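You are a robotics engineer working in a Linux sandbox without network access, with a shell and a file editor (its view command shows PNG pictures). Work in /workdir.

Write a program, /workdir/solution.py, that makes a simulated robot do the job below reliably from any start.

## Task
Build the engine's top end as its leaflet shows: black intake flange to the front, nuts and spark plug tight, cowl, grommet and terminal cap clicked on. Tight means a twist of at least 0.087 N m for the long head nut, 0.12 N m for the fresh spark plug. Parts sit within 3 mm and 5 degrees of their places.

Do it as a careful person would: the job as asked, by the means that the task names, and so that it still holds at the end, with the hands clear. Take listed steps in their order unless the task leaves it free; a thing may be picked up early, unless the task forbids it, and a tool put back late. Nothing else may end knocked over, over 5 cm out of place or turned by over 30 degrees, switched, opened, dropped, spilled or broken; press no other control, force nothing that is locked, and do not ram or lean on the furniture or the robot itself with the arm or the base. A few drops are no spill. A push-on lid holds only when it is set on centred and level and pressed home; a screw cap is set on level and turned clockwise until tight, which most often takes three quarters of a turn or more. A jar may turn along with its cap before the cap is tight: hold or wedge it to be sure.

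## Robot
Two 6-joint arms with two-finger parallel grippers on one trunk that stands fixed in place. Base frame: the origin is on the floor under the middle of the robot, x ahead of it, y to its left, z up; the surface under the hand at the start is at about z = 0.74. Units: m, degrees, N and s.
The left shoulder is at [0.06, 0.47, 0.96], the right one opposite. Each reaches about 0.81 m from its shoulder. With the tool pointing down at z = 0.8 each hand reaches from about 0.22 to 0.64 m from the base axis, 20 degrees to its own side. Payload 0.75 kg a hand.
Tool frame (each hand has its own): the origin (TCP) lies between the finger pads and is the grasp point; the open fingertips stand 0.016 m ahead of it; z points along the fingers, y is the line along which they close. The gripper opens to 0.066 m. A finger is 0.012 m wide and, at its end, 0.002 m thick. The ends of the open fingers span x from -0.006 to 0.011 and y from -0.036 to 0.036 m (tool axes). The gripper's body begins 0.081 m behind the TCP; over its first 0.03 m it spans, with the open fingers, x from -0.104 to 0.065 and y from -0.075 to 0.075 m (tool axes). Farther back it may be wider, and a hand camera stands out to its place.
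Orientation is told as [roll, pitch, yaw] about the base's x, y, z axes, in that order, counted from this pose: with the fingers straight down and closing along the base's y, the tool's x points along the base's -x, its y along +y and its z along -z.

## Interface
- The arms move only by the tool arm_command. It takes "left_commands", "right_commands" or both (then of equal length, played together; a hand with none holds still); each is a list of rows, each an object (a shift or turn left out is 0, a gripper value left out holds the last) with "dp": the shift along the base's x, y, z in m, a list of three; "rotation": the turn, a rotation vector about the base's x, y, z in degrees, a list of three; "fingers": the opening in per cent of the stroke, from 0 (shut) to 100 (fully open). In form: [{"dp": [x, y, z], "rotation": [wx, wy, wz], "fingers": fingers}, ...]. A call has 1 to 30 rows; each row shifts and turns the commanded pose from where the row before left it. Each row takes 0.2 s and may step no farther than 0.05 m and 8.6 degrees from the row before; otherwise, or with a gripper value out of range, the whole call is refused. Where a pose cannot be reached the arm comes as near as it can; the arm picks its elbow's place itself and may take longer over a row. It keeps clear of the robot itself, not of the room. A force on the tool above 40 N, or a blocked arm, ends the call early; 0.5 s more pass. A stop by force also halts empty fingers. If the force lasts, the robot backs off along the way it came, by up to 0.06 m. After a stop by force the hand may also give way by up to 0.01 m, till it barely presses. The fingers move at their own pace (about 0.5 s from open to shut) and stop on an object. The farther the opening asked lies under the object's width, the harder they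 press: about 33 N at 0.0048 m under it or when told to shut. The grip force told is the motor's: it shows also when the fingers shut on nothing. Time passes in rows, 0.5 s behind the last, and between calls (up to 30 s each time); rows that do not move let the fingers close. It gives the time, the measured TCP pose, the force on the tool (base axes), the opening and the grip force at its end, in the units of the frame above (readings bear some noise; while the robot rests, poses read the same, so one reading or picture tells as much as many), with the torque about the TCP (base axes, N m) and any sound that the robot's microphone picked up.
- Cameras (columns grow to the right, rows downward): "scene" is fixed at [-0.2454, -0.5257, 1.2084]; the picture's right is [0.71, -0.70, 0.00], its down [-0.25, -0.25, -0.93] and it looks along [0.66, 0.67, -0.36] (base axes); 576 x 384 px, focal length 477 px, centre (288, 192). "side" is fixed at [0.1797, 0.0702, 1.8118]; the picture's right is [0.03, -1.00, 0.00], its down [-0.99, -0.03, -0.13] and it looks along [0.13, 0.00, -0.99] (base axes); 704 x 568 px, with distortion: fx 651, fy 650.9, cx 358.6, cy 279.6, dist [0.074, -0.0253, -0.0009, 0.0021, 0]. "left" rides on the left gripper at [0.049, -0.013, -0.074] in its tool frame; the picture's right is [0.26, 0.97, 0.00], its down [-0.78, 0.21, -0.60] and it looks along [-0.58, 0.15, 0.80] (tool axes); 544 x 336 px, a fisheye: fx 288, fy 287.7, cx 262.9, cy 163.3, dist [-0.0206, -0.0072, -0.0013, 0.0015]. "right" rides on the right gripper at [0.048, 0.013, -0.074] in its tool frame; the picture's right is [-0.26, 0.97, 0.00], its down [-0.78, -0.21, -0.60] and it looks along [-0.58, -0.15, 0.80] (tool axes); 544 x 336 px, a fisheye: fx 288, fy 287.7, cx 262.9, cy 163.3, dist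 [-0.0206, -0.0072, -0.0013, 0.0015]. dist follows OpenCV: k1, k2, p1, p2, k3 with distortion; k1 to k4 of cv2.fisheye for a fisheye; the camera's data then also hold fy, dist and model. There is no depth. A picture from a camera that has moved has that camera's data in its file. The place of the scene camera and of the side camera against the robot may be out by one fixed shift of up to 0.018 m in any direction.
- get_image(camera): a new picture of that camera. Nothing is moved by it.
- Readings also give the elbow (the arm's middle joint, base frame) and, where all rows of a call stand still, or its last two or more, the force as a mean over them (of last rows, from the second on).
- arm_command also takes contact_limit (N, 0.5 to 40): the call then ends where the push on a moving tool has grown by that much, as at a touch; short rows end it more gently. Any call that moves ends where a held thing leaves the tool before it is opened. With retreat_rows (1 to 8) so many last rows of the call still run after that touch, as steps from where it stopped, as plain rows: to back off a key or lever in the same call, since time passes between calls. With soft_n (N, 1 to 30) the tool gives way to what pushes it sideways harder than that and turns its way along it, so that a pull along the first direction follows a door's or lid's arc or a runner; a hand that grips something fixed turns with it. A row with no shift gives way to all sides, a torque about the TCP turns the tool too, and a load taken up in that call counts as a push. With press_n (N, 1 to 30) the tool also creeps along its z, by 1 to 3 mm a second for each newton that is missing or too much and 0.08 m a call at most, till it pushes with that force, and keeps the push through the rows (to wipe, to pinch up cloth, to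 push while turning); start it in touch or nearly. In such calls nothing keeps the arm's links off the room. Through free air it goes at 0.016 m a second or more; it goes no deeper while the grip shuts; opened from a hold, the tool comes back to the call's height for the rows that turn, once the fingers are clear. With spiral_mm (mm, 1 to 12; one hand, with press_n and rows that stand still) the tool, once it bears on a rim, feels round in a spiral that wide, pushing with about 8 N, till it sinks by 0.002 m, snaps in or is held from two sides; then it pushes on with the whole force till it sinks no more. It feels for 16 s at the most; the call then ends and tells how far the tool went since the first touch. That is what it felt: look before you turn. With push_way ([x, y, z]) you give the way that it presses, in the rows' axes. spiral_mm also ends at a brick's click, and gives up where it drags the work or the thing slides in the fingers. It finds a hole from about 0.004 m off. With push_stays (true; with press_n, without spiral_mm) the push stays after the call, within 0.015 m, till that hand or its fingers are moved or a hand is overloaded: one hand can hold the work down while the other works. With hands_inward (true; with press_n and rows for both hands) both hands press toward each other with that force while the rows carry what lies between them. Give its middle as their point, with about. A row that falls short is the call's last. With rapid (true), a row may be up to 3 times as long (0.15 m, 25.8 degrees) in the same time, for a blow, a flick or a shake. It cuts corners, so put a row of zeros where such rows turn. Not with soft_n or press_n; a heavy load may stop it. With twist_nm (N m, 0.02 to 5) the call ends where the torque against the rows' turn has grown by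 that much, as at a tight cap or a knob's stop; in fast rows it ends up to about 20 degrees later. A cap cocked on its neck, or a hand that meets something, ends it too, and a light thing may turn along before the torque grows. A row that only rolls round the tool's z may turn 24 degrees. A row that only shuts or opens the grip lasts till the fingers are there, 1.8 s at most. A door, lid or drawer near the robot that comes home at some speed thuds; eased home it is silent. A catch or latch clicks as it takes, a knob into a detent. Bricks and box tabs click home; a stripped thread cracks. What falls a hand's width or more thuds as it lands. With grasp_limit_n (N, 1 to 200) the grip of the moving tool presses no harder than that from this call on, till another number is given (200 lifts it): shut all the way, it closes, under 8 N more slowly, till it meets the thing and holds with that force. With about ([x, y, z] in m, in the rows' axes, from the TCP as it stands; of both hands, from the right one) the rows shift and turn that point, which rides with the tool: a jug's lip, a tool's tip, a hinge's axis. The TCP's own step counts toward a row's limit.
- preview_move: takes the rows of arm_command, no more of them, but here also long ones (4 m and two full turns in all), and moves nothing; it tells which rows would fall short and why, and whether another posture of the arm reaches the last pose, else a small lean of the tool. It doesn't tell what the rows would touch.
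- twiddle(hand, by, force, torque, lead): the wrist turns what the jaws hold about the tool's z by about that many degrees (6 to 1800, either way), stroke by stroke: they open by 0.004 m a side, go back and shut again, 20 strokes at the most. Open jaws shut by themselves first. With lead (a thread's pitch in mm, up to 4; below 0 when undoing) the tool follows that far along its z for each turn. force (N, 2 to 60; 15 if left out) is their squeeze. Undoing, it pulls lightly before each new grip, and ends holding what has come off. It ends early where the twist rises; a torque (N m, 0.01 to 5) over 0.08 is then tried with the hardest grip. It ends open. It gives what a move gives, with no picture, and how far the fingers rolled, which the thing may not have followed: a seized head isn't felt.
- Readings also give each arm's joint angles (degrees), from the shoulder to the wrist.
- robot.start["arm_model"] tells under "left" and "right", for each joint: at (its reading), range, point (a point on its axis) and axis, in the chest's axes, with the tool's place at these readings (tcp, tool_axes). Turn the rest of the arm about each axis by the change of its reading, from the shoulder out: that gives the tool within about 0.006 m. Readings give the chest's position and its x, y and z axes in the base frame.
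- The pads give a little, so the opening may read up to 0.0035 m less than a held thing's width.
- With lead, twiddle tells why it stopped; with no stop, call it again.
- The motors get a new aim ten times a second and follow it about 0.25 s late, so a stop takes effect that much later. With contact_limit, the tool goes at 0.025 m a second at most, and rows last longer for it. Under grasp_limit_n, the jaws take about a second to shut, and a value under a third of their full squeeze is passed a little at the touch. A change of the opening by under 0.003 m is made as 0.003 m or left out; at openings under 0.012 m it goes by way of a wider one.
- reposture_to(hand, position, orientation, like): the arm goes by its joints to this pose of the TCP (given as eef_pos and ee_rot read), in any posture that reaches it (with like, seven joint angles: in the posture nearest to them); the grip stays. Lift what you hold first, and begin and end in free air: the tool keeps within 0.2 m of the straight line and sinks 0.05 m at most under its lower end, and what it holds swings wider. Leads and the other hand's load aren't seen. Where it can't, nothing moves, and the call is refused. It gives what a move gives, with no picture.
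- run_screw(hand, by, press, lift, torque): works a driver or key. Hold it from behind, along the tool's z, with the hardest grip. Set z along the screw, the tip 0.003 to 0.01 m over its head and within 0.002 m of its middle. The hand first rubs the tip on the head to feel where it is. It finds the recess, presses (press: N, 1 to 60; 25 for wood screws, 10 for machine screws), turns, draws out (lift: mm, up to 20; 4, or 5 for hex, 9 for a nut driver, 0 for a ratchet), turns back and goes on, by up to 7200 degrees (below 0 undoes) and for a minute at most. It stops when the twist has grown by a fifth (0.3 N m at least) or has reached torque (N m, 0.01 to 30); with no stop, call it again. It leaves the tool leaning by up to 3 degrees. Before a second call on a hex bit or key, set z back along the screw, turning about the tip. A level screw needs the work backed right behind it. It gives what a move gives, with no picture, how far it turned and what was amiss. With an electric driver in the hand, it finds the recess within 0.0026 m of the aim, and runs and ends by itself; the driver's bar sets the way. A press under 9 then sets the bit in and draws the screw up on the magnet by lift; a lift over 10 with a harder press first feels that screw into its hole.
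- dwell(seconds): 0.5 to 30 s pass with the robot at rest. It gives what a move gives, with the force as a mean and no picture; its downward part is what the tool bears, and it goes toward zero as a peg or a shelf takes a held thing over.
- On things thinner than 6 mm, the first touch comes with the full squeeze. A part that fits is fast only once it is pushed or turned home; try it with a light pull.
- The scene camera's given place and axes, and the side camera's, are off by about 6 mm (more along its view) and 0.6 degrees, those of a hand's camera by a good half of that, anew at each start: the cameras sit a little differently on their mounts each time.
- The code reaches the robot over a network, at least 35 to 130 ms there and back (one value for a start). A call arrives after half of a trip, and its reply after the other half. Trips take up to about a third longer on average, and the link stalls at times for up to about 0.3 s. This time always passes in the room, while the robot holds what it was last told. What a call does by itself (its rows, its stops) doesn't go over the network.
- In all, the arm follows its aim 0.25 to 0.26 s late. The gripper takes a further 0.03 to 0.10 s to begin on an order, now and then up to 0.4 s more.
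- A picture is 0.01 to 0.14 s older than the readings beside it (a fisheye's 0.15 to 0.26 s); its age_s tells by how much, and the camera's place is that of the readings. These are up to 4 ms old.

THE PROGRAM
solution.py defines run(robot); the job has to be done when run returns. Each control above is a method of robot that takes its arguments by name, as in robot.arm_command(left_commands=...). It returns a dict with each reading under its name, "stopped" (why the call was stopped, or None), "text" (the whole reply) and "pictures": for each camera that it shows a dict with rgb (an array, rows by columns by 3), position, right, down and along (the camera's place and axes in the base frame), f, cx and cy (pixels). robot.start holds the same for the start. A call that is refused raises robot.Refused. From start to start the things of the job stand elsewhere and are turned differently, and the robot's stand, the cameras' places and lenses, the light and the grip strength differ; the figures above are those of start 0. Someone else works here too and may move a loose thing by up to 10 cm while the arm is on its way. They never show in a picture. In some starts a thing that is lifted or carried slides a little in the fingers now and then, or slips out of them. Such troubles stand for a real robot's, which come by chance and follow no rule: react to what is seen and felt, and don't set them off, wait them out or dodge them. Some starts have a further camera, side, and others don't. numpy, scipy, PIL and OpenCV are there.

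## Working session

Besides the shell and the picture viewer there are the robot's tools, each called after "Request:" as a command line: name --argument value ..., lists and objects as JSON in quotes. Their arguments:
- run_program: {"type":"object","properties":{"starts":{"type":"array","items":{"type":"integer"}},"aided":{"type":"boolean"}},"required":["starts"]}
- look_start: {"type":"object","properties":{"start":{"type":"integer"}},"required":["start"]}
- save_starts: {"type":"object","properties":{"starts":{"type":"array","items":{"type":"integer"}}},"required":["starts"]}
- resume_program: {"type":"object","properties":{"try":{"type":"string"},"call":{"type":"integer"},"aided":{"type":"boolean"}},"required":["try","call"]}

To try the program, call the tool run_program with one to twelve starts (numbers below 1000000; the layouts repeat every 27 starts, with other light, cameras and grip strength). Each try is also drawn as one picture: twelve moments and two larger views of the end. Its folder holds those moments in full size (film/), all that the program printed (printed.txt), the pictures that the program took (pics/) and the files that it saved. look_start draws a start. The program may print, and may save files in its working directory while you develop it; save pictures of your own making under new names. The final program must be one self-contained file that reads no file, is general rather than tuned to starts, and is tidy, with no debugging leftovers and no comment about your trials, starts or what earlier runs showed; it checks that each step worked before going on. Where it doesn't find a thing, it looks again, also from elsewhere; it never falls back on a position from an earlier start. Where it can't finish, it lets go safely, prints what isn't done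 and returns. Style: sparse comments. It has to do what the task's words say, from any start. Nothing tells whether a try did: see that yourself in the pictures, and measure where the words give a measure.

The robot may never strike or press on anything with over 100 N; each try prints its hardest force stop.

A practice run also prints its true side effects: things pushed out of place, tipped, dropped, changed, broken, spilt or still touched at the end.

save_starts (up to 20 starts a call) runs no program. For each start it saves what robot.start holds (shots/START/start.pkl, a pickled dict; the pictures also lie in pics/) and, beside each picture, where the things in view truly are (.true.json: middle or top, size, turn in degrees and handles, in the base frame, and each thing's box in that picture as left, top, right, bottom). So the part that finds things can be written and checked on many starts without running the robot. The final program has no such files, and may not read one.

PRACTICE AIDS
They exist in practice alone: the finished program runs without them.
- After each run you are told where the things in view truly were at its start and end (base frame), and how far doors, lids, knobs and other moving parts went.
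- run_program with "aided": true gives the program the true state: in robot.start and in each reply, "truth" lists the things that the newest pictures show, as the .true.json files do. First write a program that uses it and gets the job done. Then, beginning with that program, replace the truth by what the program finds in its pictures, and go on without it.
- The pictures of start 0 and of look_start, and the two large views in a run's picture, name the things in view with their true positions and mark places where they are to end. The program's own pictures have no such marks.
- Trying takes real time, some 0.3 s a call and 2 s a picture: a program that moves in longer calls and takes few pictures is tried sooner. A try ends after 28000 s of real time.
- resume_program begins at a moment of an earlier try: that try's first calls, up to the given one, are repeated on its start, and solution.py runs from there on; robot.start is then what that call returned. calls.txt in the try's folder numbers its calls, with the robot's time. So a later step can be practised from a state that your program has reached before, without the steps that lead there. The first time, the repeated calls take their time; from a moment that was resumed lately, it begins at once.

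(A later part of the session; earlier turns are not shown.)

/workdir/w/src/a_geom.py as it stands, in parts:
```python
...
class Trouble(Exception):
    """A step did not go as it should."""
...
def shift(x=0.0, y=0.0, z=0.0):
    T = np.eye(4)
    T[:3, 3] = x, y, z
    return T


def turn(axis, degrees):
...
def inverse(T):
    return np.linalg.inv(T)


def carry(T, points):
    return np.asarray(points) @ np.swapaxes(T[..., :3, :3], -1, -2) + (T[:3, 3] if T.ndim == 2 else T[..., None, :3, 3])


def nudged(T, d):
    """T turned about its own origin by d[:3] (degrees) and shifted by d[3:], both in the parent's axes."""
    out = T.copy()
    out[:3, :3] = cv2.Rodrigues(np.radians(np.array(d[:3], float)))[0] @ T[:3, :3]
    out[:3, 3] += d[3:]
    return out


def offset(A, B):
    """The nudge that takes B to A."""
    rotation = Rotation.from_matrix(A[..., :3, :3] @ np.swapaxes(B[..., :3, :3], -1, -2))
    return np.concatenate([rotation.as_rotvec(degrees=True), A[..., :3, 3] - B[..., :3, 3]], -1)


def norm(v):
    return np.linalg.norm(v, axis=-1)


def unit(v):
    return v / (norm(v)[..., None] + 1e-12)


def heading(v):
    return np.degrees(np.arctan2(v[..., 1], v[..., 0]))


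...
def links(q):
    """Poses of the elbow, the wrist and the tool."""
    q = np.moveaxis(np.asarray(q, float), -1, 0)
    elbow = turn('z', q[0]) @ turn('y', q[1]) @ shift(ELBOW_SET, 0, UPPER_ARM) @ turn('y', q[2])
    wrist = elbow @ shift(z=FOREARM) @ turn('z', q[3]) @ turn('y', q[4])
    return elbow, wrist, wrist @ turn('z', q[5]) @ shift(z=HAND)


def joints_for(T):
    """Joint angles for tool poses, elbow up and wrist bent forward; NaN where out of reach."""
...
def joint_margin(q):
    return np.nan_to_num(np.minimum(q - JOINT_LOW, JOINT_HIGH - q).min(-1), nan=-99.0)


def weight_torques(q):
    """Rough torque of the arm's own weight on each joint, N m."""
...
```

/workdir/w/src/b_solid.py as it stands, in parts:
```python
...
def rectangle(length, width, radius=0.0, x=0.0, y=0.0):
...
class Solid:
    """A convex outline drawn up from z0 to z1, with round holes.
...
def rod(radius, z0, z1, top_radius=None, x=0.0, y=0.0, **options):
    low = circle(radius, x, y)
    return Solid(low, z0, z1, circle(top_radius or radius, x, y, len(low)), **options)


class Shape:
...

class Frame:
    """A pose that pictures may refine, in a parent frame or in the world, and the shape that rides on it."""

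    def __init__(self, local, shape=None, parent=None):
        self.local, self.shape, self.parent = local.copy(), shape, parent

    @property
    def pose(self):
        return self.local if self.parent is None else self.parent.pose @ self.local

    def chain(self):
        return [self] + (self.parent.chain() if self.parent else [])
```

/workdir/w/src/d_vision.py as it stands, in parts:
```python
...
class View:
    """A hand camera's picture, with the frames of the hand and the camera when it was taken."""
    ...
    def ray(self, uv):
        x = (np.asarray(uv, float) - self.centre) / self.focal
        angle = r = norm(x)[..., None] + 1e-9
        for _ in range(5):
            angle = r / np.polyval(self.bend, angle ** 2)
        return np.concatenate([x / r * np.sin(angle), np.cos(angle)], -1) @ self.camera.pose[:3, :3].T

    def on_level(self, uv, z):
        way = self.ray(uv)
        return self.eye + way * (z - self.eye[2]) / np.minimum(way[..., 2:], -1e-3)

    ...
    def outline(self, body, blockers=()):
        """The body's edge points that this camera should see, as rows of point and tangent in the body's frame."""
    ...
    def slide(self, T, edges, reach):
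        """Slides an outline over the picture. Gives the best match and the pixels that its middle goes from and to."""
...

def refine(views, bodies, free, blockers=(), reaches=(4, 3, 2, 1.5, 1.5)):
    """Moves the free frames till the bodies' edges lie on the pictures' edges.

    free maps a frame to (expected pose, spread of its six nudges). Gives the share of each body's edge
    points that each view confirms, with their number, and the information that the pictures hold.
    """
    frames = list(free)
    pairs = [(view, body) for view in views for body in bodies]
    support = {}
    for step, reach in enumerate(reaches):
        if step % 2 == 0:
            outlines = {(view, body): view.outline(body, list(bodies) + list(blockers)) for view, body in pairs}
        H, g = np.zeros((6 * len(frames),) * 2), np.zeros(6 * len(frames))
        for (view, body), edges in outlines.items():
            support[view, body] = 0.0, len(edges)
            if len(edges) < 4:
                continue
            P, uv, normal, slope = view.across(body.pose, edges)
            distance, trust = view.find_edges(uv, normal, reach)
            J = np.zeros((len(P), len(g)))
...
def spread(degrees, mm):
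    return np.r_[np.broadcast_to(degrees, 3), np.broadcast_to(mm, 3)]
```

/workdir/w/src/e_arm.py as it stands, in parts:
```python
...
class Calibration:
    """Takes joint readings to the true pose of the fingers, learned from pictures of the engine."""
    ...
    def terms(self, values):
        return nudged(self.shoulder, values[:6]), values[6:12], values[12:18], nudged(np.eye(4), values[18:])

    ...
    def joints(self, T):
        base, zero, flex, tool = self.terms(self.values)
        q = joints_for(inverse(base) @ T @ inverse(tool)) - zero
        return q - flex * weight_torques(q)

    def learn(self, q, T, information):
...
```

View /workdir/w/m.png

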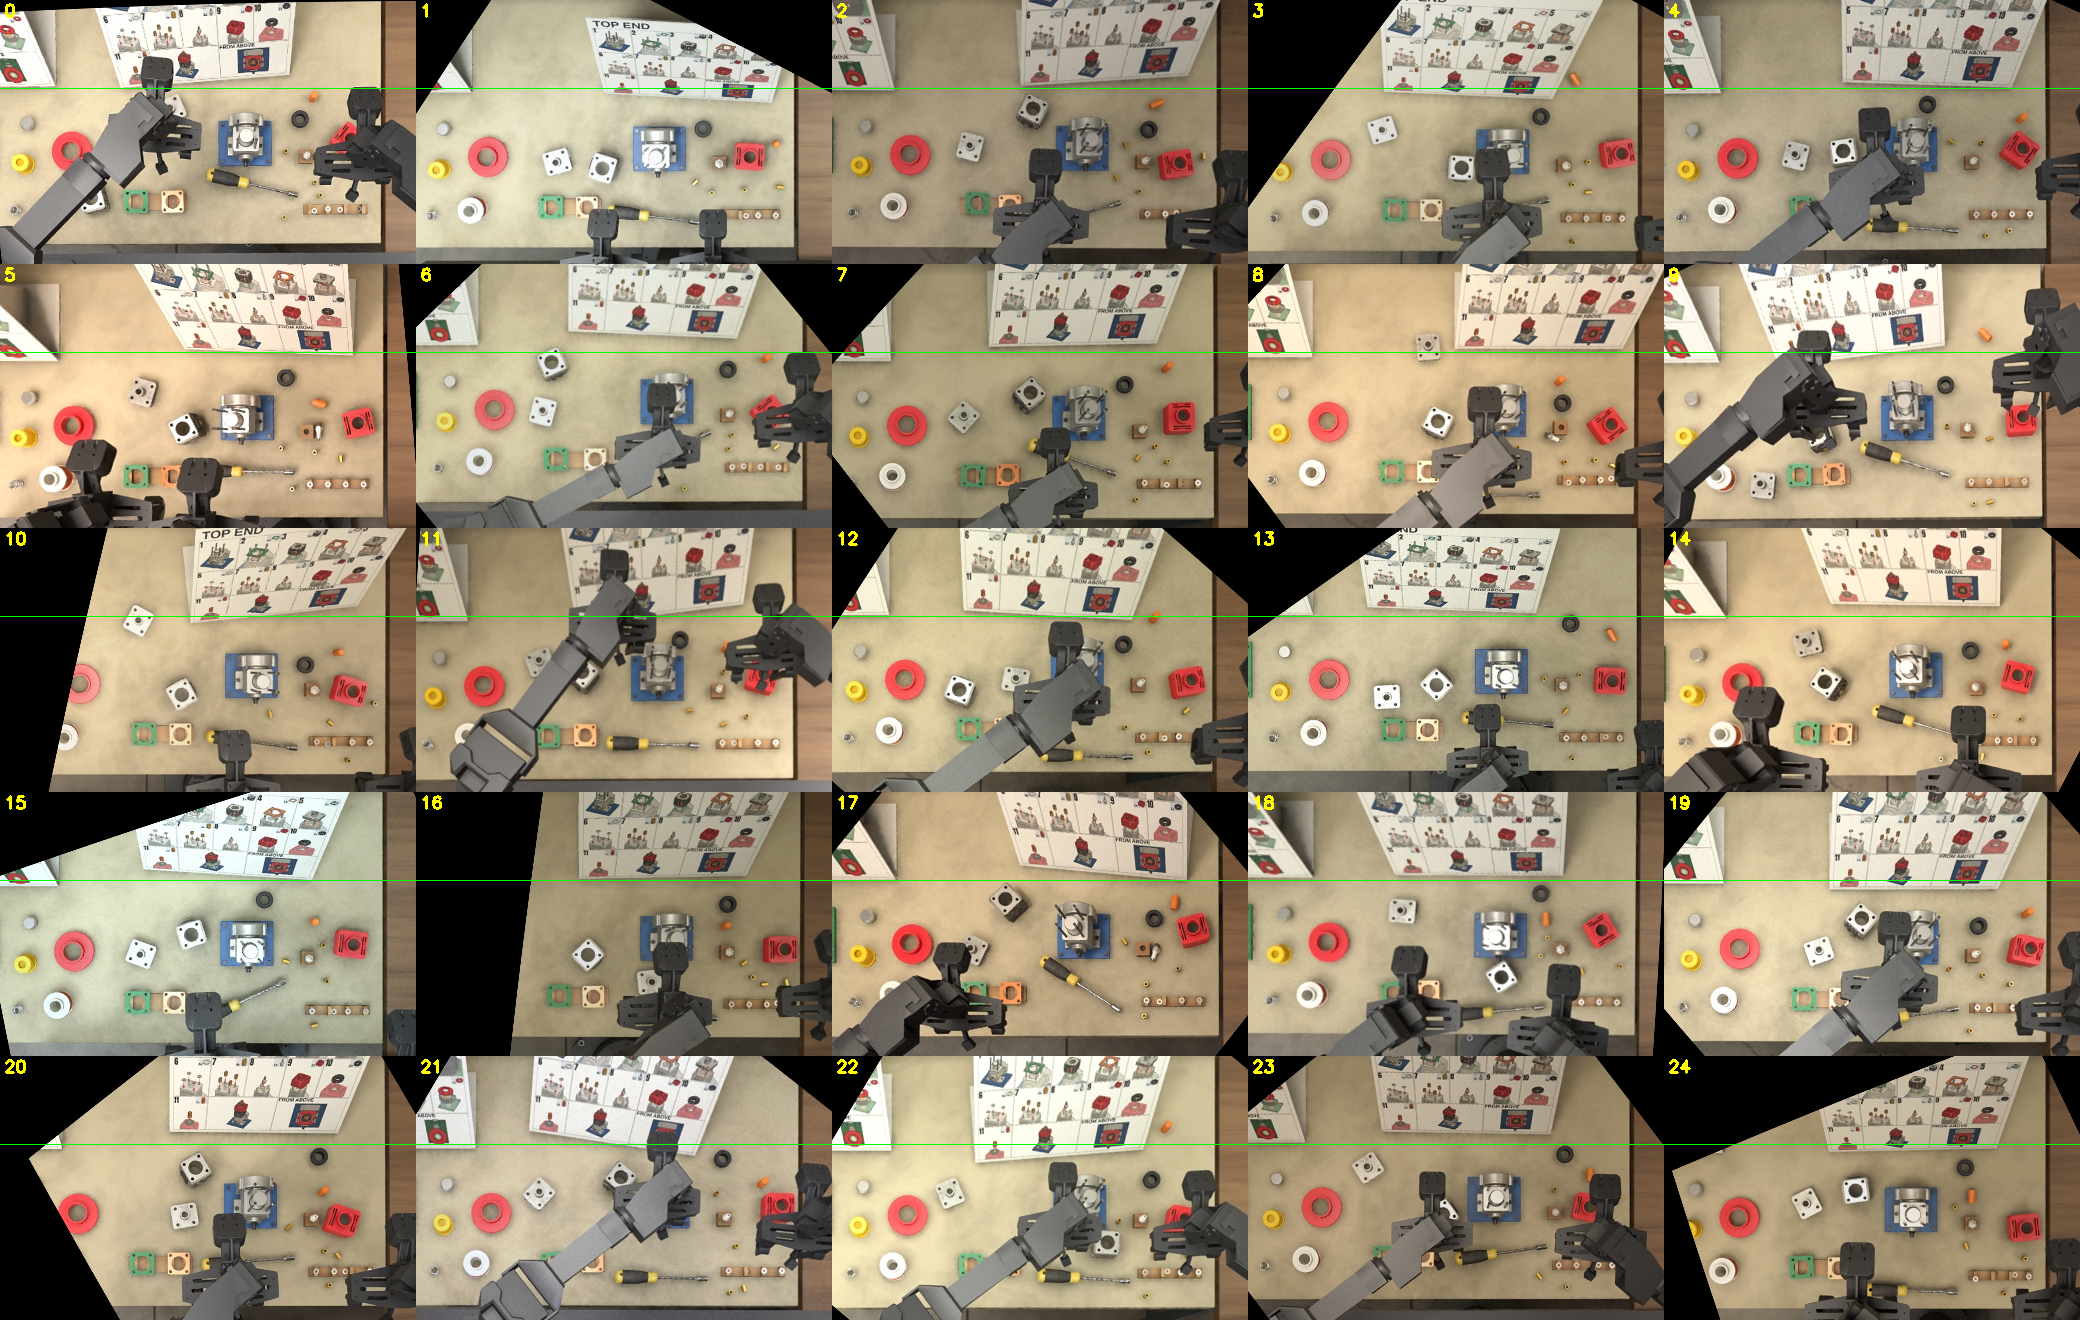

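```bash
cd /workdir/w/src; cat > c_parts.py <<'E'


# ---------------------------------------------------------------- the hand and the engine

LENS_RIM = 1.02
TIP = np.array([1.9, 0.0, 17.9])
WIDE = 66.0


def finger_solids(gap, show=''):
    """Each finger is a wedge under a thick root; its pad leans in toward the tip."""
    out = []
    for s in (1, -1):
        def section(x0, x1, y0, y1):
            return rectangle(x1 - x0, y1 - y0, x=(x0 + x1) / 2, y=s * (gap + y0 + y1) / 2)
        waist = section(-21.7, 17.1, 5.3, 25.2)
        out.append(Solid(waist, TIP[2] - 52, TIP[2], section(-2.9, 6.6, 0.1, 2.8), show=show))
        out.append(Solid(section(-29, 29, 7, 30), TIP[2] - 72, TIP[2] - 52, waist, show=''))
    return out


def finger_lines(gap):
    """The edges of the fingers that their own camera sees."""
    def pad(x, slope, back):
        return [x + slope * back, gap / 2 + 0.07 + 0.101 * back, TIP[2] - back]

    def flank(back):
        return [6.59 + 0.2026 * back, gap / 2 + 2.79 + 0.431 * back, TIP[2] - back]
    lines = [(pad(-2.86, -0.362, 2), pad(-2.86, -0.362, 58), 22), (flank(2), flank(50), 22),
             (pad(-0.9, 0, 0), pad(4.6, 0, 0), 8), (pad(8, 0, 71.8), pad(19, 0, 71.8), 6),
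             (pad(-3.01, 0.2026, 28), pad(-3.01, 0.2026, 58), 10), (pad(7.26, -0.364, 28), pad(7.26, -0.364, 50), 8)]
    return Wires([(np.multiply(a, [1, s, 1]), np.multiply(b, [1, s, 1]), n) for a, b, n in lines for s in (1, -1)])


STUDS = 19.8 * np.array([(1, 1), (-1, 1), (-1, -1), (1, -1)])
DECK, PISTON_TOP, STUD_TOP = 80.5, 108.35, 153.9
CRANK = shift(z=45) @ turn('y', 90)
CRANKCASE = Shape(
    Solid(rectangle(110, 130, x=9.75), 0, 4.7, pitch=4),
    Solid(rectangle(56, 60, 6.3), DECK - 8, DECK, holes=[(0, 0, 18.35)], show='thc'),
    Solid(rectangle(62, 62), 5, DECK - 6, show=''),
    Solid(rectangle(44, 96), 5, 14, show=''),
    rod(16.6, DECK - 8, PISTON_TOP, show='tsc'),
    rod(42, 28, 61, place=CRANK, show=''), rod(18, -44, -28, place=CRANK, show=''), rod(7, -60, -44, place=CRANK, show=''),
    *[rod(2.45, DECK, STUD_TOP, x=x, y=y, show='ts', pitch=2.5) for x, y in STUDS],
    *[rod(4.8, 4.7, 8.75, x=9.75 + 45.6 * a, y=55.5 * b, pitch=4) for a in (1, -1) for b in (1, -1)])
E
python - <<'E'
s=open('b_solid.py').read()
s=s.replace('''class Frame:''','''class Wires(Shape):
    """Bare lines, each given by its ends and its number of points."""

    def __init__(self, lines):
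        self.solids = ()
        self.edges = np.array([np.r_[a + (b - a) * (i + 0.5) / n, unit(b - a), 0, 0, 1, 0, 0, -1, 1]
                               for a, b, n in lines for i in range(n)])


class Frame:''')
open('b_solid.py','w').write(s)
E
cat >> e_arm.py <<'E'


class Arm:
    """One arm. Its joints trail their command by a sag and a band of friction, which every move allows for."""

    def __init__(self, rig, side):
        self.rig, self.side = rig, side
        self.shoulder = shift(60, 470 if side == 'left' else -470, 960)
        self.calibration = Calibration(shift(-500, 0, -740) @ self.shoulder)
        self.mount = inverse(self.shoulder @ links(self.q)[2]) @ camera_pose(rig.robot.start['pictures'][side])
        self.command, self.bias, self.held = self.q, np.zeros((2, 6)), None

    def reading(self, name):
        return np.array(self.rig.reply[f'{self.side}_{name}'], float)

    @property
    def q(self):
        T = np.eye(4)
        T[:3, :3] = Rotation.from_euler('xyz', self.reading('ee_rot'), degrees=True).as_matrix()
        return joints_for(inverse(self.shoulder) @ shift(*self.reading('eef_pos') * 1000) @ T @ DOWN)

    @property
    def hand(self):
        return self.calibration.hand(self.q)

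    @property
    def gap(self):
        return float(self.reading('finger_gap')) * 1000

    @property
    def base(self):
        return self.calibration.terms(self.calibration.values)[0]

    def reset(self, q):
        """Goes to these joints by an absolute order, so that the commanded pose is known."""
        T = self.shoulder @ links(q)[2]
        like = np.insert(q * ([-1, 1, 1, -1, 1, -1] if self.side == 'left' else 1), 2, 0)
        self.rig.call('reposture_to', hand=self.side, position=list(T[:3, 3] / 1000), like=list(like),
                      orientation=list(Rotation.from_matrix((T @ DOWN)[:3, :3]).as_euler('xyz', degrees=True)))
        self.command = np.array(q, float)

    def send(self, commands, gap=None, **options):
        """Plays joint commands as rows. False where the robot stopped early."""
        steps = []
        for q in commands:
            last = steps[-1] if steps else self.command
            d = offset(links(q)[2], links(last)[2])
            count = int(max(norm(d[:3]) / 7.5, norm(d[3:]) / 42, np.abs(q - last).max() / 9)) + 1
            steps += [last + (q - last) * (i + 1) / count for i in range(count)]
        while steps:
            part, steps = steps[:30], steps[30:]
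            poses = links([self.command] + part)[2]
            rows = [dict(dp=list(d[3:] / 1000), rotation=list(d[:3])) for d in offset(poses[1:], poses[:-1])]
            if gap is not None:
                rows[0]['fingers'] = float(np.clip(gap / WIDE * 100, 0, 100))
            reply = self.rig.call('arm_command', **{self.side + '_commands': rows}, **options)
            self.command = part[-1]
            if reply['stopped'] or 'short' in reply['text']:
                self.command = self.q
                return False
        return True

    def lag(self, q, way):
        load = weight_torques(q)
        sag = np.array([0, 0.17 + 0.13 * load[1], 0.45, 0.9 * load[3], 0.15, 0])
        band = np.array([0.11, 0.21 + 0.08 * load[1], 0.4, 0.18, 0.2, 0.1])
        return sag - way * band + np.where(way > 0, self.bias[0], self.bias[1])

    def follow(self, path, **options):
        """Moves the joints themselves through these readings."""
        last, command, commands = self.q, self.command, []
        for q in path:
            moves = np.abs(q - last) > 0.04
            command = np.where(moves, q - self.lag(q, np.sign(q - last)), command)
            last = np.where(moves, q, last)
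            commands.append(command)
        return self.send(commands, **options)

    def arc(self, q, start=None, pace=1.0):
        """Joint readings from start to q, evenly by the joints."""
        start = self.q if start is None else start
        poses = links(np.linspace(start, q, 9))[2]
        d = offset(poses[1:], poses[:-1])
        count = int(max(norm(d[:, :3]).sum() / 6.5, norm(d[:, 3:]).sum() / 28, np.abs(q - start).max() / 8) / pace) + 1
        return np.linspace(start, q, count + 1)[1:]

    def line(self, T, start=None, step=8.0):
        """Joint readings that take the hand straight to T."""
        start = self.hand if start is None else start
        d = offset(T, start)
        count = int(max(norm(d[3:]) / step, norm(d[:3]) / 5)) + 1
        return self.calibration.joints(np.array([nudged(start, d * (i + 1) / count) for i in range(count)]))

    def steer(self, T, step=8.0, **options):
        path = self.line(T, step=step)
        if joint_margin(path).min() < -6:
            raise Trouble(f'the {self.side} arm cannot reach that far')
        return self.follow(path, **options)

    def settle(self, q):
        """One small correction toward these readings, learning what the lag model misses."""
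        before = self.q
        self.follow([q])
        miss, moved = self.q - q, np.abs(self.q - before) > 0.04
        for row, way in enumerate((1, -1)):
            asked = (q - before) * way > 0.04
            self.bias[row] += asked * np.where(moved, 0.4, 0.8) * np.clip(miss, -0.5, 0.5)

    def fingers(self, gap, force=None):
        options = {} if force is None else dict(grasp_limit_n=force)
        self.send([self.command] * 2, gap=gap, **options)

    def look(self):
        picture = self.rig.call('get_image', camera=self.side)['pictures'][self.side]
        view = View(picture, self.hand, self.mount, self.gap)
        view.arm, view.q = self, self.q
        return view


def camera_pose(picture):
    T = shift(*np.array(picture['position']) * 1000)
    T[:3, :3] = Rotation.from_matrix(np.c_[picture['right'], picture['down'], picture['along']]).as_matrix()
    return T


class Rig:
    def __init__(self, robot):
        self.robot, self.reply = robot, dict(robot.start)
        self.left, self.right = self.arms = Arm(self, 'left'), Arm(self, 'right')

    def call(self, name, **arguments):
        reply = getattr(self.robot, name)(**arguments)
        self.reply.update({k: v for k, v in reply.items() if k != 'pictures'})
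        return reply

    def other(self, arm):
        return self.right if arm is self.left else self.left
E
cat > h_start.py <<'E'


# ---------------------------------------------------------------- getting to know the arms

def tool_pose(point, azimuth, tilt, roll=0.0):
    """The tool at a point, leaning by tilt from straight down so that it points along the azimuth."""
    return shift(*point) @ turn('z', azimuth) @ turn('y', -np.asarray(tilt)) @ turn('z', roll) @ DOWN


def fit_fingers(arm):
    """Finds where the camera truly sits against the fingers."""
    views = []
    for gap in WIDE, 34:
        arm.fingers(gap)
        views.append(arm.look())
    arm.fingers(WIDE)
    hand = Frame(np.eye(4))
    camera, pairs = Frame(arm.mount, parent=hand), []
    for view in views:
        view.camera = camera
        view.clear[3:-3, 3:-3] = True
        pairs.append((view, Frame(np.eye(4), finger_lines(view.gap), hand)))
    best, expected = (0.0, arm.mount), {camera: (arm.mount, spread(1.0, 4.0))}
    for guess in np.r_[np.zeros((1, 3)), 4 * np.eye(3), -4 * np.eye(3)]:
        camera.local = shift(*guess) @ arm.mount
        support, _ = refine(pairs, expected, reaches=(24, 18, 14, 10, 8, 6, 4, 3, 2, 1.5, 1.5))
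        best = max(best, (share(support), camera.local), key=lambda b: b[0])
        if best[0] > 0.85:
            break
    if best[0] > 0.7:
        arm.mount = best[1]
    return best[0] > 0.7


def fit_view(view, bodies, blockers=(), reach=6, turns=(0,)):
    """Corrects the hand's pose in a view by things whose places are known. Gives the support and the information."""
    start, best = view.hand.local, None
    edges = np.concatenate([np.c_[carry(b.pose, e[:, :3]), e[:, 3:] @ b.pose[:3, :3].T]
                            for b in bodies for e in [view.outline(b, list(bodies) + list(blockers))]])
    if len(edges) < 30:
        return 0.0, np.zeros((6, 6))
    middle, eye = edges[:, :3].mean(0), view.eye

    def swung(T, rotation):
        return shift(*eye) @ nudged(np.eye(4), np.r_[rotation, 0, 0, 0]) @ shift(*-eye) @ T
    for angle in turns:
        view.hand.local = swung(start, unit(middle - eye) * angle)
        score, here, there = view.slide(np.eye(4), edges, reach)
        if best is None or score > best[0]:
            best = score, swung(view.hand.local, np.degrees(np.cross(view.ray(there), view.ray(here))))
    view.hand.local = best[1]
    loose = spread(reach / 8, reach / 3)
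    reaches = (8, 6, 5) * (reach > 20) + (4, 3, 2, 1.5, 1.5)
    support, information = refine([(view, b) for b in bodies], {view.hand: (start, loose)}, blockers, reaches)
    return share(support), information


def spot_plate(view):
    """The middle of the blue plate on the table, or None."""
    r, g, b = np.moveaxis(cv2.blur(view.rgb, (3, 3)).astype(float) + 5, -1, 0)
    blue = ((b > 1.45 * r) & (b > 1.08 * g) & view.clear).astype(np.uint8)
    count, labels = cv2.connectedComponents(cv2.dilate(blue, np.ones((15, 15), np.uint8)))
    for k in np.argsort(-np.bincount(labels[blue > 0], minlength=count))[:3]:
        uv = np.argwhere((labels == k) & (blue > 0))[:, ::-1]
        if len(uv) > 400:
            middle, size, _ = cv2.minAreaRect(view.on_level(uv, 5)[:, :2].astype(np.float32))
            if 85 < min(size) and max(size) < 165:
                return np.array(middle)
    return None


def find_engine(arm, engine):
    s = 1 if arm.side == 'left' else -1
    for x, y, z in (330, 50, 1050), (400, -30, 1060), (330, 150, 1080), (440, 80, 1080), (280, 0, 1020):
        q = joints_for(inverse(arm.shoulder) @ tool_pose((x, s * y, z), -s * 10, 3))
        arm.follow(arm.arc(q))
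        view = arm.look()
        middle = spot_plate(view)
        if middle is None:
            continue
        moved = shift(*[9.75, 0] - middle)
        view.hand.local = moved @ view.hand.local
        support, information = fit_view(view, [engine], reach=30, turns=np.arange(-12, 13, 3))
        if support > 0.55:
            arm.calibration = Calibration(moved @ arm.calibration.shoulder)
            arm.calibration.learn(view.q, view.hand.local, information)
            return True
    return False


def camera_poses(arm, target, distances, elevations, azimuths, rolls):
    """Hand poses whose camera has the target just clear of the fingertips, and the numbers that made each."""
    grid = np.stack(np.meshgrid(distances, elevations, azimuths, rolls, indexing='ij'), -1).reshape(-1, 4)
    way = unit(TIP + [16, 0, 14] - arm.mount[:3, 3])
    aim = np.eye(4)
    aim[:3, :3] = np.array([np.cross([0, 1, 0], way), np.cross(way, np.cross([0, 1, 0], way)), way])
    aim[:3, :3] = unit(aim[:3, :3])
    back = np.zeros((len(grid), 4, 4)) + np.eye(4)
    back[:, 2, 3] = -grid[:, 0]
    return tool_pose(target, grid[:, 2], 90 - grid[:, 1], grid[:, 3]) @ back @ aim @ shift(*-arm.mount[:3, 3]), grid


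def calibrate(arm, engine):
    outward = heading(-arm.base[:3, 3])
    for distance, elevation, azimuth, roll in ((300, 55, 0, 0), (260, 65, 30, 0), (260, 60, -30, 0), (240, 75, 0, 60), (240, 75, 0, -60),
                                               (230, 45, 20, 20), (230, 40, -25, -20), (210, 55, 45, 0), (300, 35, 0, 0),
                                               (210, 55, -45, 0), (190, 50, 0, 0)):
        poses, grid = camera_poses(arm, (0, 0, 85), distance + np.array([0, 30, 60]), elevation + np.arange(-24, 25, 6),
                                   outward + azimuth + np.arange(-20, 21, 10), [roll])
        Q = arm.calibration.joints(poses)
        cost = norm((grid - [distance, elevation, outward + azimuth, roll]) / [3, 1, 1, 1])
        cost[(joint_margin(Q) < 4) | (poses[:, 2, 3] < STUD_TOP + 45)] = np.inf
        if np.isfinite(cost.min()):
            arm.follow(arm.arc(Q[cost.argmin()]))
            view = arm.look()
            early = len(arm.calibration.sights) < 6
            support, information = fit_view(view, [engine], reach=40 if early else 12, turns=np.arange(-6, 7, 3) if early else (0,))
            if support > 0.6:
                arm.calibration.learn(view.q, view.hand.local, information)
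    return len(arm.calibration.sights) >= 7
E
python - <<'E'
s=open('d_vision.py').read()
s=s.replace('''def refine(views, bodies, free, blockers=(), reaches=(4, 3, 2, 1.5, 1.5)):
    """Moves the free frames till the bodies' edges lie on the pictures' edges.
''','''def refine(pairs, free, blockers=(), reaches=(4, 3, 2, 1.5, 1.5)):
    """Moves the free frames till, for each pair of a view and a body, the body's edges lie on the picture's.
''')
s=s.replace('''    pairs = [(view, body) for view in views for body in bodies]
''','''    bodies = list(dict.fromkeys([body for _, body in pairs] + list(blockers)))
''').replace("list(bodies) + list(blockers)) for view, body in pairs","bodies) for view, body in pairs")
s+='''

def share(support):
    shares, counts = np.array(list(support.values())).T
    return shares @ counts / max(counts.sum(), 1)
'''
open('d_vision.py','w').write(s)
E
cat > ../devhook.py <<'E'


# ================================================================ DEV
import pickle, time, sys, os, traceback
np.set_printoptions(precision=2, suppress=True, linewidth=200)
DEV = dict(calls=0, n=0, views=[], t0=time.time())
_call, _look = Rig.call, Arm.look
def log(*a): print('[%d|%d]' % (DEV['calls'], DEV['n']), *a, flush=True)
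def call(self, name, **k):
    r = _call(self, name, **k); DEV['calls'] += 1
    if name != 'get_image' and (r.get('stopped') or 'short' in r.get('text', '')):
        log('STOP', name, r.get('stopped'), [l[:300] for l in r['text'].split('\n') if 'short' in l or 'note' in l.lower()])
    if name == 'get_image': DEV['pic'] = list(r['pictures'].values())[0]; DEV['truth'] = r.get('truth')
    return r
def look(self):
    v = _look(self); v.n = DEV['n']
    p = {k: x for k, x in DEV['pic'].items() if k != 'rgb'}
    cv2.imwrite('v%04d.png' % v.n, v.rgb[:, :, ::-1])
    extra = DEV['snap']() if 'snap' in DEV else {}
    pickle.dump(dict(pic=p, side=self.side, q=v.q, hand=v.hand.local, mount=self.mount, gap=v.gap, truth=DEV['truth'], call=DEV['calls'],
                     other=self.rig.other(self).hand, other_gap=self.rig.other(self).gap, **extra), open('v%04d.pkl' % v.n, 'wb'))
    DEV['n'] += 1
    return v
Rig.call, Arm.look = call, look
E
cat > ../build.sh <<'E'
#!/bin/bash
# build.sh [exp file]: dev build; without an argument the final program
cd /workdir; cat w/src/[a-y]_*.py > solution.py
if [ -n "$1" ]; then cat w/devhook.py "$@" >> solution.py; fi
python -c "import ast;ast.parse(open('solution.py').read())"
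E
chmod +x ../build.sh; cat > ../x1.py <<'E'
_fv=fit_view
def fit_view(view,*a,**k):
    s=view.hand.local.copy(); r=_fv(view,*a,**k)
    if DEV.get('v',1): log('fit %.2f'%r[0],offset(view.hand.local,s))
    return r
def park(arm):
    s=1 if arm.side=='left' else -1
    return joints_for(inverse(arm.shoulder)@tool_pose((330,s*330,1040),-s*25,3))
def run(robot):
    rig=Rig(robot); engine=Frame(np.eye(4),CRANKCASE)
    for arm in rig.arms: arm.reset(park(arm))
    for arm in rig.arms:
        m=arm.mount; log(arm.side,fit_fingers(arm),offset(arm.mount,m))
        log(find_engine(arm,engine)); log(calibrate(arm,engine),arm.calibration.values)
        DEV['v']=0
        az=heading(-arm.base[:3,3]); T=tool_pose((0,0,185),az,30); q=arm.calibration.joints(T); arm.follow(arm.arc(q)); L=[]
        def rec(tag,pic=True):
            e=offset(arm.hand,T); x=np.zeros(6)
            if pic:
                v=arm.look(); s,_=fit_view(v,[engine]); x=offset(v.hand.local,arm.hand)
            L.append((tag,arm.q,arm.command,e,x,q))
        for i in range(4): rig.call('dwell',seconds=.5); rec('dwell',i<2)
        for i in range(4): arm.send([arm.command]); rec('zero',i<2)
        rs=np.random.RandomState(0); T0=T
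        for k in range(5):
            T=shift(*rs.uniform(-3,3,3))@T0; q=arm.calibration.joints(T)
            for i in range(6): arm.settle(q); rec('settle',i%2)
        pickle.dump(L,open(arm.side+'.pkl','wb'))
        arm.steer(shift(z=60)@arm.hand); arm.follow(arm.arc(park(arm))); DEV['v']=1
    log('time',time.time()-DEV['t0'])
E
../build.sh w/x1.py
```

```text
(no output)
```

Request:
run_program --starts '[0,17]' --aided true

```text
start 0: the program ran to its end; ended at 172 s after 180 calls; force stops 0; side effects: none; picture: runs/011_start0/film.png
truly, at the start (base frame, m): base gasket middle [0.305, 0.3, 0.756], turned -90.0 degrees; cylinder barrel middle [0.309, 0.404, 0.764], turned -166.0 degrees; copper head gasket middle [0.304, 0.21, 0.756], turned -88.0 degrees; cylinder head middle [0.531, 0.213, 0.754], turned 114.0 degrees; head washer middle [0.281, -0.141, 0.747], turned -85.0 degrees; head washer middle [0.285, -0.173, 0.756], turned -90.0 degrees; head washer middle [0.284, -0.205, 0.747], turned -88.0 degrees; head washer middle [0.285, -0.251, 0.751], turned -88.0 degrees; long head nut middle [0.427, -0.07, 0.748], turned -81.0 degrees; long head nut middle [0.264, -0.065, 0.748], turned -127.0 degrees; long head nut middle [0.351, -0.142, 0.748], turned -102.0 degrees; long head nut middle [0.319, -0.155, 0.748], turned -92.0 degrees; fresh spark plug middle [0.415, -0.12, 0.767], turned -90.0 degrees; red cowl middle [0.45, -0.223, 0.761], turned 48.0 degrees; cowl grommet middle [0.507, -0.106, 0.747], turned -97.0 degrees; terminal cap middle [0.56, -0.138, 0.756], turned -68.0 degrees
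truly, at the end (base frame, m): base gasket middle [0.305, 0.3, 0.756], turned -90.0 degrees; cylinder barrel middle [0.309, 0.404, 0.764], turned -166.0 degrees; copper head gasket middle [0.304, 0.21, 0.756], turned -88.0 degrees; cylinder head middle [0.531, 0.213, 0.754], turned 114.0 degrees; head washer middle [0.281, -0.141, 0.747], turned -85.0 degrees; head washer middle [0.285, -0.173, 0.756], turned -90.0 degrees; head washer middle [0.284, -0.205, 0.747], turned -88.0 degrees; head washer middle [0.285, -0.251, 0.751], turned -88.0 degrees; long head nut middle [0.427, -0.07, 0.748], turned -81.0 degrees; long head nut middle [0.264, -0.065, 0.748], turned -127.0 degrees; long head nut middle [0.351, -0.142, 0.748], turned -102.0 degrees; long head nut middle [0.319, -0.155, 0.748], turned -92.0 degrees; fresh spark plug middle [0.415, -0.12, 0.767], turned -90.0 degrees; red cowl middle [0.45, -0.223, 0.761], turned 48.0 degrees; cowl grommet middle [0.507, -0.106, 0.747], turned -97.0 degrees; terminal cap middle [0.56, -0.138, 0.756], turned -68.0 degrees
[7|2] left True [ 0.06  0.21 -0.26  2.25 -0.22 -1.71]
[9|3] fit 0.80 [  3.32  -2.45  -3.26 -13.47 -11.77  -1.68]
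[9|3] True
[11|4] fit 0.86 [ 0.45 -0.5   0.12 -4.93 -5.11  0.03]
[13|5] fit 0.89 [-0.31 -0.4  -0.13 -1.44  0.15 -2.24]
[15|6] fit 0.82 [-0.06 -0.36  0.23  3.25  1.71 -0.05]
[17|7] fit 0.83 [-0.26 -0.68 -0.4  -0.47  0.44  0.04]
[19|8] fit 0.80 [-0.41  0.38  0.08 -0.43  0.41 -1.09]
[21|9] fit 0.86 [ 0.22 -0.19 -0.01 -1.01  0.83  0.9 ]
[23|10] fit 0.78 [ 0.18 -0.34  0.65  0.67  1.19  0.29]
[25|11] fit 0.83 [-0.08  0.44 -0.37 -0.91  0.18 -0.13]
[27|12] fit 0.72 [ 0.26  0.14 -0.03  1.32 -0.09 -0.58]
[29|13] fit 0.83 [ 0.08 -0.02  0.49 -0.71 -1.1   0.72]
[31|14] fit 0.86 [-0.02  0.18 -0.14  0.76  0.68  0.27]
[31|14] True [  0.5    0.37  -0.88 -21.21 -20.01  -1.21  -0.     0.4   -1.04   3.9    1.37   3.13   0.    -0.04   0.03  -0.35   0.23  -0.    -0.01   0.04   0.03   0.22   0.68   0.73]
[96|35] right True [-0.24 -0.46 -0.16 -1.89 -4.17  1.95]
[98|36] fit 0.85 [ 0.78  2.82  0.84 18.96 -5.37 -2.11]
[98|36] True
[100|37] fit 0.88 [-0.36 -0.12 -0.32 -0.99  0.35  0.75]
[102|38] fit 0.86 [ 0.24 -0.19  0.15  0.76 -0.8  -0.4 ]
[104|39] fit 0.87 [ 0.12 -0.11  0.34  0.07 -0.18  0.59]
[106|40] fit 0.89 [ 0.17  0.07 -0.2   0.82 -0.45 -0.82]
[108|41] fit 0.88 [ 0.13 -0.59  0.3  -1.16  0.29  0.14]
[110|42] fit 0.85 [-0.06  0.13 -0.38 -0.17 -0.11  0.11]
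[112|43] fit 0.87 [-0.08 -0.05  0.08  0.33  0.73  0.08]
[114|44] fit 0.87 [-0.05  0.03 -0.11  0.47 -0.27  0.43]
[116|45] fit 0.81 [-0.   -0.07 -0.02  0.54  1.62  0.25]
[118|46] fit 0.84 [-0.08  0.07  0.15 -0.71 -0.34  0.16]
[120|47] fit 0.86 [-0.17  0.1  -0.29  0.04  0.1   0.83]
[120|47] True [-0.14  0.07 -0.81 20.93 -5.45 -1.03 -0.    0.47 -0.69  2.82  0.83 -1.07 -0.   -0.03  0.   -0.11  0.39  0.    0.09  0.13 -0.01  0.43 -0.24  0.37]
[180|66] time 114.01725006103516

start 17: the program crashed; ended at 75 s after 89 calls; force stops 0; side effects: none; picture: runs/011_start17/film.png
truly, at the start (base frame, m): base gasket middle [0.455, 0.3, 0.756], turned -90.0 degrees; cylinder barrel middle [0.676, 0.21, 0.764], turned 133.0 degrees; copper head gasket middle [0.455, 0.21, 0.756], turned -90.0 degrees; cylinder head middle [0.563, 0.304, 0.754], turned -26.0 degrees; head washer middle [0.435, -0.129, 0.756], turned -90.0 degrees; head washer middle [0.434, -0.16, 0.747], turned -101.0 degrees; head washer middle [0.435, -0.217, 0.756], turned -90.0 degrees; head washer middle [0.435, -0.261, 0.756], turned -90.0 degrees; long head nut middle [0.585, -0.073, 0.745], turned 119.0 degrees; long head nut middle [0.397, -0.123, 0.748], turned -95.0 degrees; long head nut middle [0.476, -0.127, 0.748], turned -77.0 degrees; long head nut middle [0.515, -0.207, 0.748], turned -115.0 degrees; fresh spark plug middle [0.556, -0.149, 0.749], turned 162.0 degrees; red cowl middle [0.608, -0.246, 0.761], turned -75.0 degrees; cowl grommet middle [0.641, -0.147, 0.747], turned -88.0 degrees; terminal cap middle [0.681, -0.199, 0.749], turned 169.0 degrees
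truly, at the end (base frame, m): base gasket middle [0.455, 0.3, 0.756], turned -90.0 degrees; cylinder barrel middle [0.676, 0.21, 0.764], turned 133.0 degrees; copper head gasket middle [0.455, 0.21, 0.756], turned -90.0 degrees; cylinder head middle [0.563, 0.304, 0.754], turned -26.0 degrees; head washer middle [0.435, -0.129, 0.756], turned -90.0 degrees; head washer middle [0.434, -0.16, 0.747], turned -101.0 degrees; head washer middle [0.435, -0.217, 0.756], turned -90.0 degrees; head washer middle [0.435, -0.261, 0.756], turned -90.0 degrees; long head nut middle [0.585, -0.073, 0.745], turned 119.0 degrees; long head nut middle [0.397, -0.123, 0.748], turned -95.0 degrees; long head nut middle [0.476, -0.127, 0.748], turned -77.0 degrees; long head nut middle [0.515, -0.207, 0.748], turned -115.0 degrees; fresh spark plug middle [0.556, -0.149, 0.749], turned 162.0 degrees; red cowl middle [0.608, -0.246, 0.761], turned -75.0 degrees; cowl grommet middle [0.641, -0.147, 0.747], turned -88.0 degrees; terminal cap middle [0.681, -0.199, 0.749], turned 169.0 degrees
[7|2] left True [-0.08  0.39 -0.02  1.65  1.16  3.17]
[9|3] fit 0.81 [ 1.48  1.44 -0.13 10.24 -8.17  1.22]
[9|3] True
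[11|4] fit 0.85 [  0.42   0.3    0.48 -11.7   -9.83  -1.43]
[13|5] fit 0.85 [-0.1   0.14 -0.23  3.01  5.52 -3.31]
[15|6] fit 0.84 [ 0.32 -1.27  0.12  0.37  4.53 -4.86]
[17|7] fit 0.88 [-0.18 -0.72 -0.86  0.06  0.9   0.13]
[19|8] fit 0.89 [-1.16  0.75  1.72  2.74  1.89 -0.95]
[21|9] fit 0.85 [ 0.11 -0.09 -0.34  1.   -1.61  0.44]
[23|10] fit 0.74 [ 0.12 -0.16  0.38  3.15  0.94  0.09]
[25|11] fit 0.84 [ 0.03  0.6  -0.78  0.35  0.07 -0.51]
[27|12] fit 0.76 [ 0.36  0.49  0.1   2.34 -4.82 -0.22]
[29|13] fit 0.80 [-0.02 -0.32  1.31 -2.11 -0.33  0.31]
[31|14] fit 0.84 [-0.31  0.53 -0.62  1.91  2.84  0.12]
[31|14] True [  0.06   0.55  -0.25  11.   -19.86  -3.97  -0.    -1.44   0.07   0.17   2.29  -0.15  -0.     0.05   0.04  -0.17   0.06  -0.     0.02   0.12  -0.     0.05   0.39   1.08]
Traceback (most recent call last):
  File "solution.py", line 819, in run
    arm.steer(shift(z=60)@arm.hand); arm.follow(arm.arc(park(arm))); DEV['v']=1
    ~~~~~~~~~^^^^^^^^^^^^^^^^^^^^^^
  File "solution.py", line 606, in steer
    raise Trouble(f'the {self.side} arm cannot reach that far')
<run_path>.Trouble: the left arm cannot reach that far
```

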